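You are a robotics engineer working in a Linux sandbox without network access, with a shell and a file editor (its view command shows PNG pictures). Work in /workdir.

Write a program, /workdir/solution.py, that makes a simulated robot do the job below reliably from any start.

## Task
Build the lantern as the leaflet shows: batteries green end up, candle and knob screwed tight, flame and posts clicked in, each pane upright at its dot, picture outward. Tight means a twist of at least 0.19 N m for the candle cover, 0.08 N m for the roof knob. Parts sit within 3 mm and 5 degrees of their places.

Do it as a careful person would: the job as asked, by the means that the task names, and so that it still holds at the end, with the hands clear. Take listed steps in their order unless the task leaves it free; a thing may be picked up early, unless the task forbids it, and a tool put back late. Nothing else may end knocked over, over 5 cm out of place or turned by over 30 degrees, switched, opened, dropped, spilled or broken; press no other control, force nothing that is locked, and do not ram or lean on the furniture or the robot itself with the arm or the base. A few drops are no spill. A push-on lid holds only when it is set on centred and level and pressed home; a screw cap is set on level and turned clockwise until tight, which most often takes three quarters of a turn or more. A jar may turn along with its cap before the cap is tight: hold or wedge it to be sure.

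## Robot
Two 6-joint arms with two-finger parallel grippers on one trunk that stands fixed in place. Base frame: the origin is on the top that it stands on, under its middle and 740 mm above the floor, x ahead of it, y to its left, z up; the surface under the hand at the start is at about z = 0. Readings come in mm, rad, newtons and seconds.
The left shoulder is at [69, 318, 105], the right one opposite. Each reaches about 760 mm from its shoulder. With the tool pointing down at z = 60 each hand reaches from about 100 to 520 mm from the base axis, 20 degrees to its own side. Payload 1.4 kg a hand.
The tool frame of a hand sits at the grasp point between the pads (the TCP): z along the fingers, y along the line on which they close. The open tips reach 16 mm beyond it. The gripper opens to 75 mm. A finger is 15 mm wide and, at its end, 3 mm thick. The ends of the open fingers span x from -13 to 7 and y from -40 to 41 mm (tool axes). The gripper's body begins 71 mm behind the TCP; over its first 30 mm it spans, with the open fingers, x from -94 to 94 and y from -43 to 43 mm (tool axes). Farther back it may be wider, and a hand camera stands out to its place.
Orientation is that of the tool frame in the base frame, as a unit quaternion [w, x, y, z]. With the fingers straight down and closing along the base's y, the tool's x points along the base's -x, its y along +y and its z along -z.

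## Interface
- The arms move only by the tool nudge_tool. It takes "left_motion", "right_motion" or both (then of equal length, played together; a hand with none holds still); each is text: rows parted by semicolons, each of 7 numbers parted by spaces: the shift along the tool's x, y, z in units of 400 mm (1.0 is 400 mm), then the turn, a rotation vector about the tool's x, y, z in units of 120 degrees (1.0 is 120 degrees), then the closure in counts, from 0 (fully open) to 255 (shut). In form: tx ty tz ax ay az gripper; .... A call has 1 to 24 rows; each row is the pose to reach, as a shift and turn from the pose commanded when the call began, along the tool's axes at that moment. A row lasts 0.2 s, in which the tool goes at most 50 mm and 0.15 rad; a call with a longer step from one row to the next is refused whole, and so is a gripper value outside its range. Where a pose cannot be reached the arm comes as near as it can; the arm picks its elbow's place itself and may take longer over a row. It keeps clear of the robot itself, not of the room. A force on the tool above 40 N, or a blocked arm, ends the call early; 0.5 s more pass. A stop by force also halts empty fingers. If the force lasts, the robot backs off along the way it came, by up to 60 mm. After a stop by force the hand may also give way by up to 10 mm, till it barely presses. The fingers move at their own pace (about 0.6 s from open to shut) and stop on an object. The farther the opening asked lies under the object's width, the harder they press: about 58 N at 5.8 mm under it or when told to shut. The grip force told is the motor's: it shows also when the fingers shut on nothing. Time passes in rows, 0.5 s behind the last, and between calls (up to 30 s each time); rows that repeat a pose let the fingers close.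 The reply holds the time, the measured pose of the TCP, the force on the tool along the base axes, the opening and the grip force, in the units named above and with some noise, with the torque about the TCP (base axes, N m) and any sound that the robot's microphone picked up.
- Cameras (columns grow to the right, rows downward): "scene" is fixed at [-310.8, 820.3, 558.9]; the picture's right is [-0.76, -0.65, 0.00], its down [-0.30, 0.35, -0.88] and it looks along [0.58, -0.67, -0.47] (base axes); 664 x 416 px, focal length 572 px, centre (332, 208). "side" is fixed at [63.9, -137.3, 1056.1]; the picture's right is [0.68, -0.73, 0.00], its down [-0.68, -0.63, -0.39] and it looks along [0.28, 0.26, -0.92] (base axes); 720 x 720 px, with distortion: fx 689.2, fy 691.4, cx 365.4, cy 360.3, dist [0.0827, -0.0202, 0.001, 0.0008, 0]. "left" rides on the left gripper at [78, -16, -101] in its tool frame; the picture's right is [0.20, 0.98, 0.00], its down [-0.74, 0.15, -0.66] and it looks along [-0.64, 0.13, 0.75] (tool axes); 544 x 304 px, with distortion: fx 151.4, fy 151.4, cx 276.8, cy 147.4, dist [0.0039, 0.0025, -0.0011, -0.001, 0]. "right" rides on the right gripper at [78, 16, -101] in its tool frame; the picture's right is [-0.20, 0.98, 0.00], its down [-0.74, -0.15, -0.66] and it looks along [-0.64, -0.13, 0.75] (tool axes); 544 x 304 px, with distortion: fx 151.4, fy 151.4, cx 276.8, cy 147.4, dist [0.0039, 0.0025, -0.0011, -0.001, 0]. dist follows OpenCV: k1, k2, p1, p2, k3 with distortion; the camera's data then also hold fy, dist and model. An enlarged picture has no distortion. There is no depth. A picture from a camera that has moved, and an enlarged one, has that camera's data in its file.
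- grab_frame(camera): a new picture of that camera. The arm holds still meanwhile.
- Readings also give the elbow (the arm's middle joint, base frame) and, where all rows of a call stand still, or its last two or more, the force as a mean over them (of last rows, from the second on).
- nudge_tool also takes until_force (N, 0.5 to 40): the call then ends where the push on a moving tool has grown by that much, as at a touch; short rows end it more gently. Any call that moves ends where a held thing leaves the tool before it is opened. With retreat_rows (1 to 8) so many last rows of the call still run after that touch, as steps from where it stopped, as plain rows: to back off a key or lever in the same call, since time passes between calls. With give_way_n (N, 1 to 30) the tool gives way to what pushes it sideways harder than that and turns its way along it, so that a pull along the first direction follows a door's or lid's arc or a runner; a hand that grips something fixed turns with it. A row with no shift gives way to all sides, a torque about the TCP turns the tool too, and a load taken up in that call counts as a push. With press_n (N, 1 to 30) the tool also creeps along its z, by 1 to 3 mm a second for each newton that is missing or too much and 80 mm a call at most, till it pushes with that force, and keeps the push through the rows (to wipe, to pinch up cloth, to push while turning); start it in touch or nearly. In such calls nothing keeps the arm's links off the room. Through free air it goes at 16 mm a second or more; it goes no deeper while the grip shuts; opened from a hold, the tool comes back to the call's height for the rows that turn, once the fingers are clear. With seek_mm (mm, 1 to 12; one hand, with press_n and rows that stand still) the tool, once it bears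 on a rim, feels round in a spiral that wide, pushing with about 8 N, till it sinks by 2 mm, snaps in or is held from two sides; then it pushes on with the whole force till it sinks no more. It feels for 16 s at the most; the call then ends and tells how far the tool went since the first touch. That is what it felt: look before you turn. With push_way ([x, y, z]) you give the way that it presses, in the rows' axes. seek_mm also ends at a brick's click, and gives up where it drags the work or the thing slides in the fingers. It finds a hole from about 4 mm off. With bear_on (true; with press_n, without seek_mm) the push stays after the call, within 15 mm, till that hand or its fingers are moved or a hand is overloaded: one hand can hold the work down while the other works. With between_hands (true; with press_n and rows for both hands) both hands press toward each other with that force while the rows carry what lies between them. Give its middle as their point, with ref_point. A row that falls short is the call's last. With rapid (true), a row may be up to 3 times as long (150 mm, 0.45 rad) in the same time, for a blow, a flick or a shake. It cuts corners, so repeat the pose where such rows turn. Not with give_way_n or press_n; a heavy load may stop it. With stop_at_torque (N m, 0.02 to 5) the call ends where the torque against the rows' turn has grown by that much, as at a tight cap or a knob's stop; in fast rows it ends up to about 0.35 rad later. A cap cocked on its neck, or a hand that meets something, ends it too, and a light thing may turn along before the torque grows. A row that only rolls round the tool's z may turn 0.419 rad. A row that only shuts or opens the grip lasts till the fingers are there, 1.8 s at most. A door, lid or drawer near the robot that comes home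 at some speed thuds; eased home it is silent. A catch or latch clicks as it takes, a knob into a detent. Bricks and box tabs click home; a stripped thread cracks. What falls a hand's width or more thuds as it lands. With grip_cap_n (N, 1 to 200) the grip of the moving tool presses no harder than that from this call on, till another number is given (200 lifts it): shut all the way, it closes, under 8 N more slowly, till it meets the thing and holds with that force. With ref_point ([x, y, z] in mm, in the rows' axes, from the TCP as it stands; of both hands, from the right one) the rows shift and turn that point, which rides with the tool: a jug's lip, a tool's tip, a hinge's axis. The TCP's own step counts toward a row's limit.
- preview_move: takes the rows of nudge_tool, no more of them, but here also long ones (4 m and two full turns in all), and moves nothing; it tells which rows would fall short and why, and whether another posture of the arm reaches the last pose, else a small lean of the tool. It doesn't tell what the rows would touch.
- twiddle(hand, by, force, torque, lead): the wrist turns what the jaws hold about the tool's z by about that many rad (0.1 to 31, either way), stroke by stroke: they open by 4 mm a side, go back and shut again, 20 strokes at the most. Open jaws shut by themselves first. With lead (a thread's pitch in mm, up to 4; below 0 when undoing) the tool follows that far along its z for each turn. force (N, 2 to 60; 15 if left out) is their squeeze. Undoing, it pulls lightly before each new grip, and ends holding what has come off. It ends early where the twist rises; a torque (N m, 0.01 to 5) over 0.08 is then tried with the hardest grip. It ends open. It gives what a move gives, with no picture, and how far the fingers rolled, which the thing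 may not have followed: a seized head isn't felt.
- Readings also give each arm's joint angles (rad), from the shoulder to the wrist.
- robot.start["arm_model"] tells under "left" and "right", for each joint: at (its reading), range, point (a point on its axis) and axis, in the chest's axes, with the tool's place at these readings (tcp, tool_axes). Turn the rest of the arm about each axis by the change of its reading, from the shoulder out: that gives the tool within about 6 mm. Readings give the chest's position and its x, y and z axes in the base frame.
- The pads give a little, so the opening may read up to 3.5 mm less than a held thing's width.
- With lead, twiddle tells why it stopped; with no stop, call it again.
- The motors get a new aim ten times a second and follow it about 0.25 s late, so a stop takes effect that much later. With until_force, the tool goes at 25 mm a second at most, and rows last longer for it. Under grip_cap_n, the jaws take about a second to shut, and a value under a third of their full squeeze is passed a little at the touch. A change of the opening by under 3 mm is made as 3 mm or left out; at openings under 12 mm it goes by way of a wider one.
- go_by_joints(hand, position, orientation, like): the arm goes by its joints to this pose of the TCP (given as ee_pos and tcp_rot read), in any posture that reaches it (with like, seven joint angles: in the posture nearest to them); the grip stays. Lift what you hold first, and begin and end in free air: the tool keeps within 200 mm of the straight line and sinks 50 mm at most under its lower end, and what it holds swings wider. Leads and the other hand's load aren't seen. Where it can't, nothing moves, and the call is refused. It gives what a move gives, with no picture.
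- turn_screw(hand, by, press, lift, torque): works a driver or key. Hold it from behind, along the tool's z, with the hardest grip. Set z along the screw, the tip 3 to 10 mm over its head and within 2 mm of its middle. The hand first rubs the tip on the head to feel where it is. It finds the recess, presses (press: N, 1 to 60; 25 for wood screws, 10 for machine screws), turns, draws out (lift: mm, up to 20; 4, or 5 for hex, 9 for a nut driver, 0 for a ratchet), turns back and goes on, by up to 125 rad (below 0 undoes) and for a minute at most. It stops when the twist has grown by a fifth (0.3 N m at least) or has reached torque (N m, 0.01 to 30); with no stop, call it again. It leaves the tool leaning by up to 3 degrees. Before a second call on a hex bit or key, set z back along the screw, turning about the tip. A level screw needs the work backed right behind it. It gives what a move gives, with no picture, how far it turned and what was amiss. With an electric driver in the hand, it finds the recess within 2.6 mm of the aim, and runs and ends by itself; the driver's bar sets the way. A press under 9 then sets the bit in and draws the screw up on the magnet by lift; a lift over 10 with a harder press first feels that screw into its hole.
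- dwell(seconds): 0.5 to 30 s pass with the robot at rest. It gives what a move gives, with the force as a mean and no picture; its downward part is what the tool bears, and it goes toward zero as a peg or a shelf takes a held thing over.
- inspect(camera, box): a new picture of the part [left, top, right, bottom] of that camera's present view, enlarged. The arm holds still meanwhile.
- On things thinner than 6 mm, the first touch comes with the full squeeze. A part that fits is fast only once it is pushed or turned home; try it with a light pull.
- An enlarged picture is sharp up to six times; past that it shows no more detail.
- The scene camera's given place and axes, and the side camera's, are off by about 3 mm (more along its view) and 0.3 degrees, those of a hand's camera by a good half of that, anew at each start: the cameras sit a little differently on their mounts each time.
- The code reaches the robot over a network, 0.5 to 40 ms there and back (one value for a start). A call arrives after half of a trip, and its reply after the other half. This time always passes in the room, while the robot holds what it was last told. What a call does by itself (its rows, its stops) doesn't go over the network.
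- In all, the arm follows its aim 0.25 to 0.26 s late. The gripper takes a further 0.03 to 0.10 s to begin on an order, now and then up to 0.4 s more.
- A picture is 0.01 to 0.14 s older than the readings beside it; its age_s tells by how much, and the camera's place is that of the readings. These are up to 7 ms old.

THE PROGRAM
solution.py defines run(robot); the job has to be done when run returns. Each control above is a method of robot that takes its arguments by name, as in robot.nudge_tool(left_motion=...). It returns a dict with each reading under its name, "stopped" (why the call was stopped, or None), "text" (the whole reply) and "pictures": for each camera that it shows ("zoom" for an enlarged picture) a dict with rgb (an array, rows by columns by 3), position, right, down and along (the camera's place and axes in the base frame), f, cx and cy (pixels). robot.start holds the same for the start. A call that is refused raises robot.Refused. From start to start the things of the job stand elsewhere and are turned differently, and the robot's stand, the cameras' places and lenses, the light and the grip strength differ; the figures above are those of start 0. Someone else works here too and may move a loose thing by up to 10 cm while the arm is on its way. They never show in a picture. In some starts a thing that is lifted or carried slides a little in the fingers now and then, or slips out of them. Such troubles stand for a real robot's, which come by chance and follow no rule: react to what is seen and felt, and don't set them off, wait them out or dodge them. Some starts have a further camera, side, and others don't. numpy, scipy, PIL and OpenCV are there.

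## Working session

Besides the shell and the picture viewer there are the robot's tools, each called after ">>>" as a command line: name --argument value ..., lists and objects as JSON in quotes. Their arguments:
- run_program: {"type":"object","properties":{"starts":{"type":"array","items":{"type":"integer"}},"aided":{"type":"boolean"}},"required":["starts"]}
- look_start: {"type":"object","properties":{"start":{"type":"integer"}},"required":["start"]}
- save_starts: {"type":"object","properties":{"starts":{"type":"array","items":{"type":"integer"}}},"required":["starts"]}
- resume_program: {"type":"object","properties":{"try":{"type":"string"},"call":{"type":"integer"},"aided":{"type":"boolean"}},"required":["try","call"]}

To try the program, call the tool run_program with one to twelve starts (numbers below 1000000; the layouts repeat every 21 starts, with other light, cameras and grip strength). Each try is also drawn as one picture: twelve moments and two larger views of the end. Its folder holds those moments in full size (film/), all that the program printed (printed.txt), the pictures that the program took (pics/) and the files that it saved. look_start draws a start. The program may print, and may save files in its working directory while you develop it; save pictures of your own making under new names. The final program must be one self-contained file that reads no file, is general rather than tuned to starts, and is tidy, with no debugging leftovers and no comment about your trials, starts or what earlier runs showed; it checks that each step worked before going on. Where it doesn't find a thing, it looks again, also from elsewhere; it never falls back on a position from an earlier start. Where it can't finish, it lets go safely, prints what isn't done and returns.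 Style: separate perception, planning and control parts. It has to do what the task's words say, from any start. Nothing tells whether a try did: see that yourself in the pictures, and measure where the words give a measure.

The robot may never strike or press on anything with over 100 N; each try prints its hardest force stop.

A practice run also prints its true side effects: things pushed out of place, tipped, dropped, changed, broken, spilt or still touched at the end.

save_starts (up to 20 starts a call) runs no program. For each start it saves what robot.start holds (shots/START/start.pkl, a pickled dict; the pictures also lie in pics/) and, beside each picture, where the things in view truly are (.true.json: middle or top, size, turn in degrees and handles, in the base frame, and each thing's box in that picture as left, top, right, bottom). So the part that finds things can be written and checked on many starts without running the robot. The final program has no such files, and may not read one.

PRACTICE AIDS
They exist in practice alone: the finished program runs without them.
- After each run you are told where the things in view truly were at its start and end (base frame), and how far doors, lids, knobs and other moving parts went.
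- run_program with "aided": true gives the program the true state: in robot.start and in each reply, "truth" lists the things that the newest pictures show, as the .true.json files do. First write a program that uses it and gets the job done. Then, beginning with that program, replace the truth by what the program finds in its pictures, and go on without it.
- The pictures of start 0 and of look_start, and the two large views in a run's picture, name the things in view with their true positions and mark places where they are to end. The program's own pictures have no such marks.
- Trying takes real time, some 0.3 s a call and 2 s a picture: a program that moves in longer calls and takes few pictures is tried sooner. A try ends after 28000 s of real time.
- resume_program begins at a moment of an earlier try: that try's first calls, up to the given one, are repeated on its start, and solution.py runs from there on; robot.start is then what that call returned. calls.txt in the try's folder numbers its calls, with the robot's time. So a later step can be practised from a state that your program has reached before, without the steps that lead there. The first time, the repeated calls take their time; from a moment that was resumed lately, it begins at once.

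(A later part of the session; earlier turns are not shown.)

```bash
cd /workdir && cat src/d_robot.py src/e_fit.py
```

```text
# ============================================================================
# Models: the robot
# ============================================================================

HANDS = ("left", "right")
OTHER = {"left": "right", "right": "left"}
SIDE = {"left": 1, "right": -1}
JOINT_LOW = vec(-2.5, -1.54, 0.035, -1.536, -1.536, -2.059)
JOINT_HIGH = vec(2.5, 2.06, 3.05, 1.536, 1.536, 2.059)
JOINT_STIFFNESS = vec(80, 80, 80, 10, 10, 10)
FULL_OPENING = 75.0
DOWNWARD = pose(np.diag([-1.0, 1.0, -1.0]))
WRIST_TO_TCP = vec(44, 0, 166.3)
# For each joint: the step that leads to it, its axis, its sense and its angle at a reading of zero.
JOINTS = ((shift(), 2, 1, 0), (shift(20, 0, 105), 1, 1, 0), (shift(0, 0, 264), 1, 1, -math.pi / 2),
          (shift(245, 0, 60), 1, 1, -math.pi / 2), (shift(0, 0, -74), 0, -1, 0), (shift(), 2, -1, 0))
FLANGE = DOWNWARD @ shift(*WRIST_TO_TCP)

# The robot's mast and mounting plates, and the wall; and the room that is kept out of until the table has been seen.
FIXTURES = [Solid(np.vstack([ring(56, 0), ring(56, 75)])), Solid(np.vstack([ring(36, 0), ring(36, 900)])),
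            Solid(box_corners((10, 112), (200, 400), (0, 4))), Solid(box_corners((10, 112), (-400, -200), (0, 4))),
            Solid(box_corners((705, 900), (-1200, 1200), (0, 900)))]
UNSEEN = [Solid(box_corners((130, 900), (-1200, 1200), (0, 165))),
          Solid(np.vstack([box_corners((515, 900), (-1200, 1200), (0,)), box_corners((650, 900), (-1200, 1200), (300,))]))]


def arm_foot(hand):
    return shift(60, 300 * SIDE[hand], 0)


def joints_of(hand, reading):
    """The six joint angles of a reading, counted alike for both arms and refined by the finer reading of the pose."""
    j, mirror = reading[hand + "_joint angles"], -SIDE[hand]
    q = vec(mirror * j[0], j[1], j[3], j[4], mirror * (j[5] - math.pi / 2), mirror * j[6])
    T, told = tool_pose(arm_foot(hand), q), Rotation.from_quat(np.roll(reading[hand + "_tcp_rot"], -1)).as_matrix()
    weight = 1 / vec(0.1, 0.1, 0.1, 7e-4, 7e-4, 7e-4)
    J = weight[:, None] * (adjoint(shift(*-T[:3, 3])) @ joint_screws(arm_foot(hand), q)[0])
    miss = weight * np.concatenate([reading[hand + "_ee_pos"] - T[:3, 3], rotvec_of(told @ T[:3, :3].T)])
    return q + np.clip(np.linalg.solve(J.T @ J + np.eye(6) / 6e-4 ** 2, J.T @ miss), -0.002, 0.002)


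def link_frames(foot, Q):
    """For a stack of postures: the frames after each joint, and the tool's."""
    frames, T = [], foot
    for k, (step, axis, sense, zero) in enumerate(JOINTS):
        T = T @ step @ turns(axis, sense * Q[:, k] + zero)
        frames.append(T)
    return frames + [T @ FLANGE]


def tool_pose(foot, q):
    return link_frames(foot, q[None])[-1][0]


def postures(foot, tools):
    """The joint angles for a stack of tool poses; NaN where the arm is too short."""
    tools = inverse(foot) @ np.reshape(tools, (-1, 4, 4))
    R = tools[:, :3, :3]
    wrist = tools[:, :3, 3] - R @ WRIST_TO_TCP
    swing = np.arctan2(wrist[:, 1], wrist[:, 0])
    M = turns(2, -swing)[:, :3, :3] @ R @ DOWNWARD[:3, :3]
    pitch = np.arctan2(M[:, 0, 2], M[:, 2, 2])
    out = np.hypot(wrist[:, 0], wrist[:, 1]) + 74 * np.sin(pitch) - 20
    up = wrist[:, 2] + 74 * np.cos(pitch) - 105
    forearm = math.hypot(245, 60)
    cosine = (out ** 2 + up ** 2 - 264 ** 2 - forearm ** 2) / (2 * 264 * forearm)
    bend = np.arccos(np.where(np.abs(cosine) < 1, cosine, np.nan))
    shoulder = np.arctan2(out, up) - np.arctan2(forearm * np.sin(bend), 264 + forearm * np.cos(bend))
    elbow = bend + math.atan2(60, 245)
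    return np.column_stack([swing, shoulder, elbow, pitch + math.pi - shoulder - elbow,
                            np.arcsin(np.clip(M[:, 1, 2], -1, 1)), -np.arctan2(M[:, 1, 0], M[:, 1, 1])])


def eased_postures(foot, tools, error):
    """As postures; but where the wrist cannot bend far enough or the arm is too short, the fingers lean outward about the TCP."""
    tools = np.reshape(tools, (-1, 4, 4)).copy()
    Q = postures(foot, tools)
    for _ in range(10):
        excess = np.where(Q[:, 2] > 0.44, Q[:, 3] - error[3] - JOINT_HIGH[3] + 0.04, 0.02)
        some = excess > 0.002
        if not some.any():
            break
        plane = (foot @ turns(2, Q[some, 0]))[:, :3, :3]
        tools[some, :3, :3] = plane @ turns(1, -excess[some])[:, :3, :3] @ plane.transpose(0, 2, 1) @ tools[some, :3, :3]
        Q[some] = postures(foot, tools[some])
    return Q


def joint_screws(foot, q):
    """The twist of each joint in the base frame, as columns; and the weight's torque on each, in N m."""
    frames = np.array(link_frames(foot, q[None]))[:, 0]
    axes = np.array([sense * frames[k, :3, axis] for k, (_, axis, sense, _) in enumerate(JOINTS)])
    screws = np.hstack([np.cross(frames[:6, :3, 3], axes), axes])
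    torque = np.zeros(6)
    for last, mass, point in ((2, 1.5, frames[2, :3, 3]), (3, 1.0, frames[3, :3, 3]), (6, 1.0, apply(frames[6], (-40, 0, -100)))):
        torque[:last] += (screws[:last, 2] + np.cross(axes[:last], point)[:, 2]) * mass * 9.81e-3
    return screws.T, torque


def finger_back(z):
    return np.interp(z, (-55, -47, -37, 16), (-96, -96, -57, -5))


def finger_thickness(z):
    return np.interp(z, (-45, -14, 16), (22, 7.5, 3))


def finger_shape(side, front=7.0, tip=16.0, t0=2.25, t1=7.3, z1=-13.1, t2=21.0, back=-4.6, back2=-50.3, in0=0.0, in2=1.5):
    """One finger, with its inner face at y = 0."""
    s = Shape()
    for levels in ((16, -14), (-14, -37, -45, -55)):
        s.body([(x, side * y, z) for z in levels for x in (7, finger_back(z)) for y in (0, finger_thickness(z))])
    faces = ("finger", "finger")
    for (ta, za), (tb, zb) in (((t0, tip - 1), (t1, z1)), ((t1, z1), (t2, -45))):
        s.line(vec(front, side * ta, za), vec(front, side * tb, zb), [(1, 0, 0), (0, side, 0)], faces, 12)
    s.line(vec(back, side * in0, tip), vec(back2, side * in2, -30), [(0, -side, 0), (-1, 0, 1)], faces, 20)
    return s


FINGER_KINDS = {side: Kind("finger", finger_shape(side), skin=1.0) for side in (-1, 1)}
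PALM = [Solid(box_corners((-98, 7), (-41, 41), (-83, -55)))]


def pad_point(bite):
    """The point in the tool's frame that lies this far inside both long edges of the fingers."""
    return vec(7 - bite, 0, 28 - 2.414 * bite)


def hand_balls(hand, opening):
    """Balls (x, y, z, radius) in the tool's frame that fill the hand; the fingers' come first."""
    balls = []
    for z in (14.3, 9.5, 4, -2, -9, -17, -27, -38, -47):
        r = finger_thickness(z) / 2 + 0.2
        count = int((7 - finger_back(z)) / max(5.5, 1.7 * r)) + 1
        balls += [(x, side * (opening / 2 + r), z, r) for x in np.linspace(7 - r, finger_back(z) + r, count) for side in (-1, 1)]
    balls += [(x, y, -68, 16) for x in (-84, -59, -33, -7) for y in (-27, 0, 27)]
    balls += [(-84, 0, -94, 17), (87, -18 * SIDE[hand], -111, 20), (55, -12 * SIDE[hand], -116, 14), (20, -6 * SIDE[hand], -120, 14)]
    balls += [(-44, 0, z, 33) for z in (-105, -138, -170)]
    return np.array(balls)


# Balls that fill the links, by the frame that carries them.
LINK_BALLS = {
    0: np.array([(0, 0, 14, 40), (0, 0, 48, 39), (15, 0, 101, 51)], float),
    1: np.array([(0, 0, 52, 41), (0, 0, 80, 31), (0, 0, 108, 30), (0, 0, 140, 34), (0, 0, 175, 38), (0, 0, 212, 44), (0, 0, 264, 54)], float),
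    2: np.array([(-25, 0, 30, 44), (25, 0, 45, 46)] + [(x, 0, 60, 43) for x in (70, 115, 160, 205, 245)], float),
    3: np.array([(35, 0, -28, 38), (45, 0, -74, 38), (75, 0, -74, 38)], float),
}
COARSE_BALLS = 7 + sum(len(balls) for balls in LINK_BALLS.values())


def arm_balls(foot, Q, tool_balls):
    """For a stack of postures: the balls' centres, and their radii. The links' balls come last."""
    frames = link_frames(foot, Q)
    groups = [(frames[6], tool_balls)] + [(frames[k], LINK_BALLS[k]) for k in (3, 2, 1, 0)]
    centres = [balls[:, :3] @ T[:, :3, :3].transpose(0, 2, 1) + T[:, None, :3, 3] for T, balls in groups]
    return np.concatenate(centres, axis=1), np.concatenate([balls[:, 3] for _, balls in groups])

# ============================================================================
# Perception: pictures, and fitting models to their edges
# ============================================================================

class View:
    """One picture, with its lens and the colour that the table top has in it."""

    def __init__(self, camera, picture, grey=None):
        self.camera = camera
        self.rgb = np.asarray(picture["rgb"]).astype(np.float32)
        self.height, self.width = self.rgb.shape[:2]
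        axes = np.column_stack([picture["right"], picture["down"], picture["along"]]).astype(float)
        self.told = pose(Rotation.from_matrix(axes).as_matrix(), picture["position"])
        self.focal = vec(picture["f"], picture.get("fy", picture["f"]))
        self.centre = vec(picture["cx"] - 0.5, picture["cy"] - 0.5)
        self.dist = np.array(picture["dist"], float) if picture.get("dist") is not None else np.zeros(5)
        self.table = np.zeros((0, 3))
        self.grey = np.log(np.median(self.rgb.reshape(-1, 3), axis=0) + 8) if grey is None else grey

    def trimmed(self, share):
        """Cuts this share off each side."""
        x, y = int(share * self.width), int(share * self.height)
        self.rgb, self.centre = np.ascontiguousarray(self.rgb[y:-y, x:-x]), self.centre - (x, y)
        self.height, self.width = self.rgb.shape[:2]
        return self

    def project(self, points):
        """Pixels of points in the camera's frame; points out of sight land far outside."""
        z = np.maximum(points[..., 2], 1e-6)
        x, y = points[..., 0] / z, points[..., 1] / z
        r2 = np.minimum(x * x + y * y, 6.0)
        k1, k2, p1, p2, k3 = self.dist
        wide = (x * x + y * y > 1.3 * ((self.width / self.focal[0]) ** 2 + (self.height / self.focal[1]) ** 2) / 4)
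        gain = 1 + r2 * (k1 + r2 * (k2 + r2 * k3))
        u = np.where(wide, x, x * gain + 2 * p1 * x * y + p2 * (r2 + 2 * x * x))
        v = np.where(wide, y, y * gain + p1 * (r2 + 2 * y * y) + 2 * p2 * x * y)
        pixels = np.stack([u, v], -1) * self.focal + self.centre
        return np.where(points[..., 2:3] > 5, np.clip(pixels, -1e4, 1e4), -1e4)

    def rays(self, pixels):
        """Directions in the camera's frame that belong to pixels."""
        K = np.array([[self.focal[0], 0, self.centre[0]], [0, self.focal[1], self.centre[1]], [0, 0, 1]])
        flat = cv2.undistortPoints(np.array(pixels, float).reshape(-1, 1, 2), K, self.dist).reshape(-1, 2)
        return unit(np.column_stack([flat, np.ones(len(flat))]))

    def inside(self, pixels, margin=1):
        u, v = pixels[..., 0], pixels[..., 1]
        return (u >= margin) & (v >= margin) & (u <= self.width - 1 - margin) & (v <= self.height - 1 - margin)

    def tones(self, rgb):
        """Brightness and hue against the table top, as the materials are listed."""
        L = np.log(np.maximum(rgb, 0) + 8) - self.grey.astype(np.float32)
        return np.stack([L.mean(-1), L[..., 0] - L[..., 1], L[..., 2] - L[..., 1]], -1)


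def likeness(tones, material, strictness=1.0):
    """How well tones suit a material (an index, or an array of them), from 0 to 1."""
    d2 = (((tones - MATERIAL_MEAN[material]) / MATERIAL_SPREAD[material]) ** 2).sum(-1)
    return (1 + d2 * (strictness / 6)) ** -3


def sample(image, pixels):
    """The image's values at an array of pixels."""
    flat = np.asarray(pixels, np.float32).reshape(-1, 2)
    size = len(flat)
    padded = np.zeros((-(-max(size, 1) // 512) * 512, 2), np.float32)
    padded[:size] = flat
    values = cv2.remap(image, padded.reshape(-1, 512, 2), None, cv2.INTER_LINEAR, borderMode=cv2.BORDER_REPLICATE)
    return values.reshape((-1,) + image.shape[2:])[:size].reshape(np.shape(pixels)[:-1] + image.shape[2:])


def hidden(points, bodies, balls=(np.zeros((0, 3)), np.zeros(0))):
    """Which points, in the camera's frame, lie behind one of the bodies (pose, solids, skin) or balls."""
    rays, (centres, radii) = unit(points), balls
    ahead = rays @ centres.T
    nearest = np.clip(ahead, 0, np.linalg.norm(points, axis=1)[:, None])
    covered = ((centres ** 2).sum(1) - 2 * nearest * ahead + nearest ** 2 < radii ** 2).any(1)
    for T, solids, skin in bodies:
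        back = inverse(T)
        for solid in solids:
            centre = T[:3, :3] @ solid.centre + T[:3, 3]
            near = ~covered & (centre @ centre - np.maximum(rays @ centre, 0) ** 2 < (solid.radius + 2 * abs(skin)) ** 2)
            if near.any():
                covered[near] = solid.hides(back[:3, 3], apply(back, points[near]), skin)
    return covered


class Trace:
    """The edges of one shape that one picture should show, and the edges found beside them."""

    CHOICES = 4

    def __init__(self, view, shape, T, bodies, balls):
        self.view, self.T = view, T
        rows = shape.edges(inverse(T)[:3, 3])
        points = apply(T, rows[:, 0:3])
        pixels = view.project(points)
        run = view.project(points + 0.1 * rows[:, 3:6] @ T[:3, :3].T) - pixels
        inward = view.project(points + 0.1 * rows[:, 6:9] @ T[:3, :3].T) - pixels
        normal = unit(run) @ np.array([[0, 1.0], [-1, 0]])
        normal *= -np.sign((normal * inward).sum(1))[:, None]
        keep = view.inside(pixels, 3) & (np.linalg.norm(run, axis=1) * points[:, 2] > 0.012 * view.focal[0])
        keep[keep] = ~hidden(points[keep], [(T, shape.solids, -0.35)] + bodies, balls)
        self.local, self.pixels, self.normal = rows[keep, 0:3], pixels[keep], normal[keep]
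        self.inner, self.outer = rows[keep, 9].astype(int), rows[keep, 10].astype(int)
        self.count = int(keep.sum())
        self.scale = view.focal[0] / np.maximum(points[keep, 2], 1.0)

    def moved(self, T):
        """How far each edge moves across itself, in pixels, if the shape has this pose."""
        return ((self.view.project(apply(T, self.local)) - self.pixels) * self.normal).sum(1)

    def search(self, reach):
        """Finds the likeliest edges within this many pixels across each sample."""
        view = self.view
        step = max(1.0, reach / 28)
        half = int(reach / step) + 4
        offsets = np.arange(-half, half + 1) * step
        line = self.pixels[:, None] + offsets[None, :, None] * self.normal[:, None]
        side = (self.normal @ np.array([[0, 1.0], [-1, 0]]))[:, None] * 1.2 * step
        image = view.rgb if step < 1.5 else cv2.GaussianBlur(view.rgb, (0, 0), 0.45 * step)
        rgb = (sample(image, line) + sample(image, line + side) + sample(image, line - side)) / 3
        slope = np.linalg.norm(rgb[:, 2:] - rgb[:, :-2], axis=-1)
        before = view.tones((rgb[:, 1:-5] + rgb[:, 0:-6]) / 2)
        after = view.tones((rgb[:, 5:-1] + rgb[:, 6:]) / 2)
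        low, mid, high = slope[:, 1:-3], slope[:, 2:-2], slope[:, 3:-1]
        contrast = np.linalg.norm((before - after) * vec(1.0, 1.8, 1.5), axis=-1)
        inner, outer = self.inner[:, None], self.outer[:, None]
        suits = likeness(before, inner) * (0.25 + 0.75 * likeness(after, outer))
        suits *= 1 - 0.6 * likeness(after, inner) / (likeness(after, inner) + likeness(before, inner) + 1e-6)
        merit = (mid >= low) * (mid > high) * suits * contrast ** 2 / (contrast ** 2 + 0.03) * mid / (mid + 6)
        merit *= view.inside(line[:, 3:-3], 1)
        best = np.argsort(-merit, axis=1)[:, :self.CHOICES]
        low, mid, high = (np.take_along_axis(a, best, 1) for a in (low, mid, high))
        fraction = np.clip(0.5 * (low - high) / np.minimum(low - 2 * mid + high, -1e-6), -0.5, 0.5)
        self.found = offsets[3:-3][best] + fraction * step
        self.merit = np.take_along_axis(merit, best, 1)
        self.step = step


class Fit:
    """Fits standardised unknowns, which start at zero with unit spread, to the edges in pictures.

    places(x) gives, for each sight (view, shape), the shape's pose in the camera's frame;
    screens(x) gives, for each sight, the bodies and the balls that may hide it.
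    """

    STRAY = 0.06

    def __init__(self, sights, places, screens, size):
        self.sights, self.places, self.screens = sights, places, screens
        self.x, self.cov = np.zeros(size), np.eye(size)
        rng = np.random.default_rng(1)
        for stage in range(5):
            if not self._trace():
                break
            spread = np.sqrt(((self.J @ self.cov) * self.J).sum(1))
            reach = float(np.clip(2.8 * np.percentile(spread, 85), 5, 110))
            self._search(reach)
            last = reach <= 5
            starts = np.zeros((1, size))
            if not last:
                draws = rng.standard_normal((60 if stage else 160, size)) @ np.linalg.cholesky(self.cov).T
                starts = np.vstack([starts, draws * rng.uniform(0.4, 1.5, (len(draws), 1))])
            self._settle(starts, max(reach / 7, 1.2), max(reach / 30, 0.7), last)
            if last and stage:
                break
        self._judge()

    def _trace(self):
        places, screens = self.places(self.x), self.screens(self.x)
        self.traces = [Trace(view, shape, T, *hide) for (view, shape), T, hide in zip(self.sights, places, screens)]
        self.live = [k for k, t in enumerate(self.traces) if t.count >= 3]
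        if not self.live:
            return False
        columns = []
        for axis in np.eye(len(self.x)):
            moved = self.places(self.x + 1e-3 * axis)
            columns.append(np.concatenate([self.traces[k].moved(moved[k]) for k in self.live]) * 1e3)
        self.J = np.column_stack(columns)
        return True

    def _search(self, reach):
        traces = [self.traces[k] for k in self.live]
        for trace in traces:
            trace.search(reach)
        self.found = np.vstack([t.found for t in traces])
        self.merit = np.vstack([t.merit for t in traces])
        self.noise = np.concatenate([np.hypot(1.2 * t.step, 0.45 * t.scale) for t in traces])

    def _shares(self, moves, width):
        miss = self.found[None] - moves[:, :, None]
        weight = self.merit * np.exp(-0.5 * np.minimum((miss / width) ** 2, 60))
        total = weight.sum(-1) + self.STRAY
        return weight / total[..., None], total

    def _settle(self, steps, wide, narrow, last):
        J, eye = self.J, np.eye(len(self.x))
        for k, width in enumerate(np.geomspace(wide, narrow, 8)):
            shares, total = self._shares(steps @ J.T, width)
            if k in (2, 5, 7):
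                merit = np.log(total).sum(1) * 0.25 - 0.5 * ((steps + self.x) ** 2).sum(1)
                keep = np.argsort(-merit)[:{2: 30, 5: 6, 7: 1}[k]]
                steps, shares = steps[keep], shares[keep]
            trust = 1 / np.maximum(self.noise, 1.5 * width) ** 2
            weights = shares.sum(-1) * trust
            H = (J.T[None] * weights[:, None, :]) @ J + eye
            pull = ((shares * self.found).sum(-1) * trust) @ J - self.x
            steps = np.linalg.solve(H, pull[..., None])[..., 0]
        self.x = self.x + steps[0]
        self.info = H[0]
        self.cov = np.linalg.inv(H[0] if last else (H[0] - eye) / 3 + eye)
        self.moves = J @ steps[0]

    def _judge(self):
        """For each sight: how many samples it has, the share of them that met an edge, and that share by the edges' merit."""
        self.counts = [t.count for t in self.traces]
        self.support, self.quality = [0.0] * len(self.traces), [0.0] * len(self.traces)
        at = 0
        for k in self.live:
            t = self.traces[k]
            miss = np.abs(t.found - self.moves[at:at + t.count, None])
            merit = (t.merit * (miss < np.maximum(1.2, 0.4 * t.scale)[:, None])).max(1)
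            t.met = merit > self.STRAY
            self.support[k], self.quality[k] = float(t.met.mean()), float(np.minimum(merit / 0.3, 1).mean())
            at += t.count
```

```bash
cd /workdir && cat src/f_belief.py src/g_eyes.py
```

```text
# ============================================================================
# Perception: the belief about arms, cameras and things
# ============================================================================

class Thing:
    """Something with an uncertain pose on its parent: a hand, another thing, or the table (None)."""

    def __init__(self, kind, local, parent=None):
        self.kind, self.local, self.parent = kind, local, parent
        self.slot, self.sightings, self.votes, self.lost = None, [], np.zeros(4), False


def root_of(thing):
    return thing if thing is None or thing.parent is None or thing.parent in HANDS else root_of(thing.parent)


def spreads(sideways=0.0, upward=0.0, tilt=0.0, yaw=0.0):
    return vec(sideways, sideways, upward, tilt, tilt, yaw)


class Belief:
    """One Kalman filter over the poses of all things and cameras, and the errors of the joints.

    A joint's error is the sum of: an offset, a bend under weight, play taken up by weight, play
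    taken up by the last motion, and two leftovers that fade as the joint moves far or a little.
    """

    JOINT_SPREADS = np.array([[0.045] * 6, [0, 0.002, 0.002, 0.01, 0.01, 0], [0, 0.004, 0.004, 0.004, 0.003, 0.002],
                              [0.001] + [0.0007] * 5, [0.0035] * 6, [0.0013] + [0.0008] * 5])
    PLAY = vec(0.0023, 0.0005, 0.0005, 0.0005, 0.0006, 0.0005)
    FADES = {4: 0.4, 5: 0.005}

    def __init__(self, start):
        self.x, self.P = np.zeros(0), np.zeros((0, 0))
        self.things, self.cameras, self.feet, self.fingers, self.joint_slots = [], {}, {}, {}, {}
        self.q, self.opening, self.lash, self.features, self.spare = {}, {}, {}, {}, []
        self.fixtures = FIXTURES + UNSEEN
        for hand in HANDS:
            self.feet[hand] = self._enter(Thing(None, arm_foot(hand)), vec(7, 7, 5, 0.015, 0.015, 0.002))
            self.joint_slots[hand] = self._grow(self.JOINT_SPREADS.ravel())
            self.x[self.joint_slots[hand]][18:24] = -self.PLAY
            self.fingers[hand] = {side: self._enter(Thing(FINGER_KINDS[side], shift(), hand), spreads(0.15, 0.15, 0.002, 0.002))
                                  for side in (-1, 1)}
            self.q[hand], self.lash[hand] = joints_of(hand, start), np.zeros(6)
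        self.read(start)
        for name, picture in start["pictures"].items():
            told = View(name, picture).told
            if name in HANDS:
                camera = Thing(None, inverse(tool_pose(arm_foot(name), self.q[name])) @ told, name)
                self.cameras[name] = self._enter(camera, vec(2, 2, 2.5, 0.005, 0.005, 0.005))
            else:
                self.cameras[name] = self._enter(Thing(None, told), vec(3, 3, 5, 0.005, 0.005, 0.005))

    def _grow(self, spread):
        slot = slice(len(self.x), len(self.x) + len(spread))
        self.x = np.concatenate([self.x, np.zeros(len(spread))])
        self.P = np.pad(self.P, (0, len(spread)))
        self.P[slot, slot] = np.diag(np.square(spread))
        return slot

    def _enter(self, thing, spread):
        thing.slot = self._grow(spread)
        return thing

    def add(self, kind, T, spread, parent=None, axes=None):
        thing = Thing(kind, T)
        thing.slot = self.spare.pop() if self.spare else self._grow(np.zeros(6))
        self.things.append(thing)
        self.put(thing, T, spread, parent, axes)
        return thing

    def family(self, thing):
        """A thing, and all that rides on it."""
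        return [thing] + [member for t in self.things if t.parent is thing for member in self.family(t)]

    def drop(self, thing):
        for member in self.family(thing):
            self.things.remove(member)
            self.spare.append(member.slot)

    def snapshot(self):
        return self.x.copy(), self.P.copy(), [(t, t.parent, t.local) for t in self.things]

    def restore(self, snapshot):
        self.x, self.P, things = snapshot
        for thing, parent, local in things:
            thing.parent, thing.local = parent, local

    def read(self, reading, approach=None):
        """Takes in the arms' readings; approach holds, by hand, the posture that the arm last came from."""
        for hand in HANDS:
            for q in ([approach[hand]] if approach and hand in approach else []) + [joints_of(hand, reading)]:
                self._turn_joints(hand, q)
            self.features[hand] = self._features(hand, self.q[hand])
            self.opening[hand] = float(reading[hand + "_width"])
            for side, finger in self.fingers[hand].items():
                finger.local = shift(0, side * self.opening[hand] / 2, 0)

    def _turn_joints(self, hand, q):
        travel = q - self.q[hand]
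        self.q[hand], self.lash[hand] = q, self._lash(hand, q)
        for row, fade in self.FADES.items():
            at = self.joint_slots[hand].start + 6 * row + np.arange(6)
            kept = np.exp(-(np.abs(travel) + min(np.abs(travel).max(), 0.004)) / fade)
            self.x[at] *= kept
            self.P[at] *= kept[:, None]
            self.P[:, at] *= kept
            self.P[at, at] += (1 - kept ** 2) * self.JOINT_SPREADS[row] ** 2

    def _lash(self, hand, q):
        """To which side each joint's play is taken up after a move to this read posture, from -1 to 1."""
        play = np.maximum(-self.x[self.joint_slots[hand]][18:24], 0.001)
        return np.clip(self.lash[hand] + (q - self.q[hand]) / play, -1, 1)

    def _features(self, hand, q, kept=(1.0, 1.0)):
        torque = joint_screws(arm_foot(hand), q)[1]
        terms = np.ones(6), torque, np.tanh(torque / 0.05), self._lash(hand, q), np.ones(6) * kept[0], np.ones(6) * kept[1]
        return np.hstack([np.diag(term) for term in terms])

    def joint_error(self, hand, q=None):
        """True less read angles: now, or as expected in another read posture."""
        features = self.features[hand]
        if q is not None:
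            features = self._features(hand, q, [np.exp(-np.abs(q - self.q[hand]) / fade) for fade in self.FADES.values()])
        return features @ self.x[self.joint_slots[hand]]

    def posture(self, hand):
        return self.q[hand] + self.joint_error(hand)

    def reading_for(self, hand, posture):
        """The reading at which the arm will truly have this posture."""
        q = posture - self.joint_error(hand)
        for _ in range(4):
            q = posture - self.joint_error(hand, q)
        return q

    def frame(self, node, x=None):
        """The pose of a thing or of a hand's tool in the base frame, for this state."""
        x = self.x if x is None else x
        if node is None:
            return np.eye(4)
        if node in HANDS:
            return tool_pose(self.frame(self.feet[node], x), self.q[node] + self.features[node] @ x[self.joint_slots[node]])
        return self.frame(node.parent, x) @ node.local @ nudge_of(x[node.slot])

    def foot(self, hand):
        return self.frame(self.feet[hand])

    def held(self, hand):
        return next((thing for thing in self.things if thing.parent == hand), None)

    def _slope(self, node):
        """How the node's frame moves with the state, as twists in the base frame."""
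        if node is None:
            return np.zeros((6, len(self.x)))
        if node in HANDS:
            J = self._slope(self.feet[node])
            J[:, self.joint_slots[node]] = joint_screws(self.foot(node), self.posture(node))[0] @ self.features[node]
        else:
            J = self._slope(node.parent)
            J[:, node.slot] = adjoint(self.frame(node))
        return J

    def slope(self, node, other, at):
        """How the node moves against the other with the state, as twists in the frame at."""
        return adjoint(inverse(at)) @ (self._slope(node) - self._slope(other))

    def doubt(self, node, other, point):
        """The spread of a point of the node against the other, along the base axes and about them."""
        G = self.slope(node, other, shift(*point))
        return np.sqrt(np.maximum(np.diag(G @ self.P @ G.T), 0))

    def put(self, thing, T, spread, parent=None, axes=None):
        """Forgets where a thing was; it is now at T, with this spread along the given axes."""
        thing.parent, thing.local = parent, inverse(self.frame(parent)) @ T
        self.x[thing.slot], self.P[thing.slot], self.P[:, thing.slot] = 0, 0, 0
        self.loosen(thing, spread, axes)

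    def loosen(self, thing, spread, axes=None):
        """Allows for a thing having moved by this much, along the base axes or along and about given ones."""
        T = self.frame(thing)
        A = adjoint(inverse(T) @ (pose(None, T[:3, 3]) if axes is None else axes)) * spread
        self.P[thing.slot, thing.slot] += A @ A.T

    def jolt(self, thing, much=1.0):
        """Allows for a thing having slid in the fingers, or with all that it is part of over the table."""
        root = root_of(thing)
        if root.parent in HANDS:
            self.loosen(root, much * vec(4, 0.5, 4, 0.04, 0.16, 0.03), self.frame(root.parent) @ shift(0, 0, 6))
        else:
            self.loosen(root, much * spreads(6, 0, 0, 0.1))

    def hand_over(self, thing, parent):
        """Lets a thing ride on another parent from where it is."""
        T = self.frame(thing)
        F = np.eye(len(self.x))
        F[thing.slot] = self.slope(thing, parent, T)
        self.P = F @ self.P @ F.T
        thing.parent, thing.local, self.x[thing.slot] = parent, inverse(self.frame(parent)) @ T, 0

    def turn(self, thing, angle):
        """Counts a thing's own axes as turned about its z."""
        A = adjoint(turn_z(-angle))
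        thing.local = thing.local @ turn_z(angle)
        self.P[thing.slot] = A @ self.P[thing.slot]
        self.P[:, thing.slot] = self.P[:, thing.slot] @ A.T

    def pin(self, thing, other, axes, spread):
        """Takes in that a thing's pose against the other is right within this spread (infinite where unknown)."""
        known = np.isfinite(spread)
        G = self.slope(thing, other, axes)[known]
        K = np.linalg.solve(G @ self.P @ G.T + np.diag(spread[known] ** 2), G @ self.P).T
        self.correct(0, K @ G @ self.P)

    def correct(self, change, gain):
        self.x = self.x + change
        self.P = self.P - (gain + gain.T) / 2
        for thing in self.things:
            thing.local, self.x[thing.slot] = thing.local @ nudge_of(self.x[thing.slot]), 0

    def balls(self, hand):
        """The balls that fill an arm as it stands."""
        centres, radii = arm_balls(self.foot(hand), self.posture(hand)[None], hand_balls(hand, self.opening[hand]))
        return centres[0], radii


# ============================================================================
# Perception: looking at things
# ============================================================================

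class Eyes:
    """Takes pictures and corrects the belief by them."""

    ENOUGH, GOOD = 0.42, 0.7
    BLUR = vec(0.08, 0.08, 0.08, 0.0015, 0.0015, 0.0015)

    def __init__(self, robot, belief):
        self.robot, self.belief = robot, belief
        self.lenses = {name: View(name, picture) for name, picture in robot.start["pictures"].items()}

    def eye(self, camera):
        return self.belief.frame(self.belief.cameras[camera])

    def whole(self, camera):
        return View(camera, self.robot.grab_frame(camera=camera)["pictures"][camera], self.lenses[camera].grey)

    def part(self, camera, box):
        reply = self.robot.inspect(camera=camera, box=[int(round(v)) for v in box])
        return View(camera, reply["pictures"]["zoom"], self.lenses[camera].grey)

    def panorama(self, camera):
        """All that a camera sees, pieced together from enlarged pictures."""
        lens, count = self.lenses[camera], 3 if camera in HANDS else 2
        size = vec(lens.width, lens.height)
        span = size / (count - 0.1)
        corners = itertools.product(*np.linspace(0, size - span, count).T)
        tiles = [self.robot.inspect(camera=camera, box=[int(v) for v in (*low, *(low + span))])["pictures"]["zoom"] for low in corners]
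        focal = tiles[0]["f"]
        gain = focal / lens.focal[0]
        centre, canvas = (lens.centre + 0.5) * gain, np.zeros((*(size[::-1] * gain).astype(int), 3), np.uint8)
        for tile in tiles:
            k = focal / tile["f"]
            warp = np.column_stack([k * np.eye(2), centre - 0.5 - k * vec(tile["cx"] - 0.5, tile["cy"] - 0.5)])
            cv2.warpAffine(np.asarray(tile["rgb"], np.uint8), warp, canvas.shape[1::-1], canvas, borderMode=cv2.BORDER_TRANSPARENT)
        return View(camera, dict(tiles[0], rgb=canvas, f=focal, fy=focal, cx=centre[0], cy=centre[1]), lens.grey).trimmed(0.022)

    def close_up(self, camera, points, margin):
        """An enlarged picture of these points and so many mm around them; None if they are out of view."""
        lens, local = self.lenses[camera], apply(inverse(self.eye(camera)), points)
        pixels = lens.project(local)
        seen = lens.inside(pixels, 4)
        if not seen.any():
            return None
        size = vec(lens.width, lens.height)
        border = margin * lens.focal[0] / local[seen, 2].min()
        low, high = pixels[seen].min(0) - border, pixels[seen].max(0) + border
        half = size / 2 * np.clip(((high - low) / size).max(), 1 / 6, 1)
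        middle = np.clip((low + high) / 2, half, size - half)
        return self.part(camera, np.concatenate([middle - half, middle + half]))

    def screens(self, camera, x=None):
        """What may hide something from a camera: bodies in its frame, and the arms' balls."""
        belief = self.belief
        back = inverse(belief.frame(belief.cameras[camera], x))
        things = belief.things + [finger for hand in HANDS for finger in belief.fingers[hand].values()]
        bodies = {thing: (back @ belief.frame(thing, x), thing.kind.shape.solids, thing.kind.skin) for thing in things}
        bodies.update({hand: (back @ belief.frame(hand, x), PALM, 2.0) for hand in HANDS})
        centres, radii = (np.concatenate(a) for a in zip(*([b[-COARSE_BALLS:] for b in belief.balls(hand)] for hand in HANDS)))
        centres = apply(back, centres)
        outside = np.linalg.norm(centres, axis=1) > radii + 3
        return bodies, (centres[outside], radii[outside])

    def sees(self, camera, points, but=()):
        """Which of these points a camera has in view."""
        local = apply(inverse(self.eye(camera)), points)
        bodies, balls = self.screens(camera)
        covered = hidden(local, [body for thing, body in bodies.items() if thing not in but], balls)
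        return self.lenses[camera].inside(self.lenses[camera].project(local), 4) & ~covered

    def study(self, view, things, jolts=True):
        """Corrects the belief by a picture. Tells for each thing in view the share of its edges that were found."""
        shares, things, tried = {}, list(things), set()
        if view is None:
            return shares
        fit, K = self.fit(view, things)
        while True:
            seen = {t: share for t, share, count in zip(things, fit.support, fit.counts) if count >= 8}
            shares.update(seen)
            if not seen:
                return shares
            worst = min(seen, key=seen.get)
            if jolts and seen[worst] < self.GOOD and root_of(worst) not in tried:
                tried.add(root_of(worst))
                fit, K = self.second_opinion(view, things, worst, fit, K)
            elif seen[worst] >= self.ENOUGH:
                self.accept(fit, K)
                return shares
            elif len(seen) > 1:
                things = [t for t in seen if t is not worst]
                fit, K = self.fit(view, things)
            else:
                return shares

    def accept(self, fit, K, only=None):
        """Takes a fit into the belief; or only what it tells of some things."""
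        change, gain = K @ fit.x, K @ (np.eye(len(fit.x)) - fit.cov) @ K.T
        if only:
            others = np.ones(len(change), bool)
            for thing in only:
                others[thing.slot] = False
            change[others], gain[np.ix_(others, others)] = 0, 0
        self.belief.correct(change, gain)

    def second_opinion(self, view, things, suspect, fit, K):
        """Fits again as if one thing had been jolted, and keeps that if it explains much more."""
        before, k = self.belief.P.copy(), things.index(suspect)
        self.belief.jolt(suspect)
        other, other_K = self.fit(view, things)
        gain = np.dot(other.support, other.counts) - np.dot(fit.support, fit.counts)
        if other.support[k] > max(fit.support[k] + 0.14, 0.58) and gain > 7:
            trace("jolted", suspect.kind.name, fit.support[k], other.support[k])
            return other, other_K
        self.belief.P = before
        return fit, K

    def fit(self, view, things):
        """Fits things to a picture. Gives the fit, and how the state follows from its unknowns."""
        belief, camera = self.belief, self.belief.cameras[view.camera]
        middles = [shift(*t.kind.middle) for t in things]
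        weight = np.tile(vec(1, 1, 1, 50, 50, 50), len(things))
        G = np.vstack([belief.slope(t, camera, belief.frame(t) @ M) for t, M in zip(things, middles)]) * weight[:, None]
        blur = (np.tile(self.BLUR, len(things)) * weight) ** 2
        values, vectors = np.linalg.eigh(G @ belief.P @ G.T + np.diag(blur))
        standard = vectors / np.sqrt(values)
        K, B = belief.P @ G.T @ standard, (blur / weight)[:, None] * standard

        def places(u):
            x = belief.x + K @ u
            back = inverse(belief.frame(camera, x))
            return [back @ belief.frame(t, x) @ M @ nudge_of(b) @ inverse(M) for t, M, b in zip(things, middles, (B @ u).reshape(-1, 6))]

        def screens(u):
            bodies, balls = self.screens(view.camera, x=belief.x + K @ u)
            return [([body for other, body in bodies.items() if other is not t], balls) for t in things]

        return Fit([(view, t.kind.shape) for t in things], places, screens, len(values)), K

    def look(self, cameras, things, points, margin=14):
        """Studies a close-up of these points from each camera that has them in view; tells the best shares."""
        best = {}
        for camera in cameras:
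            if camera in self.lenses and self.sees(camera, points, but=things).any():
                for thing, share in self.study(self.close_up(camera, points, margin), things).items():
                    best[thing] = max(best.get(thing, 0), share)
        return best
```

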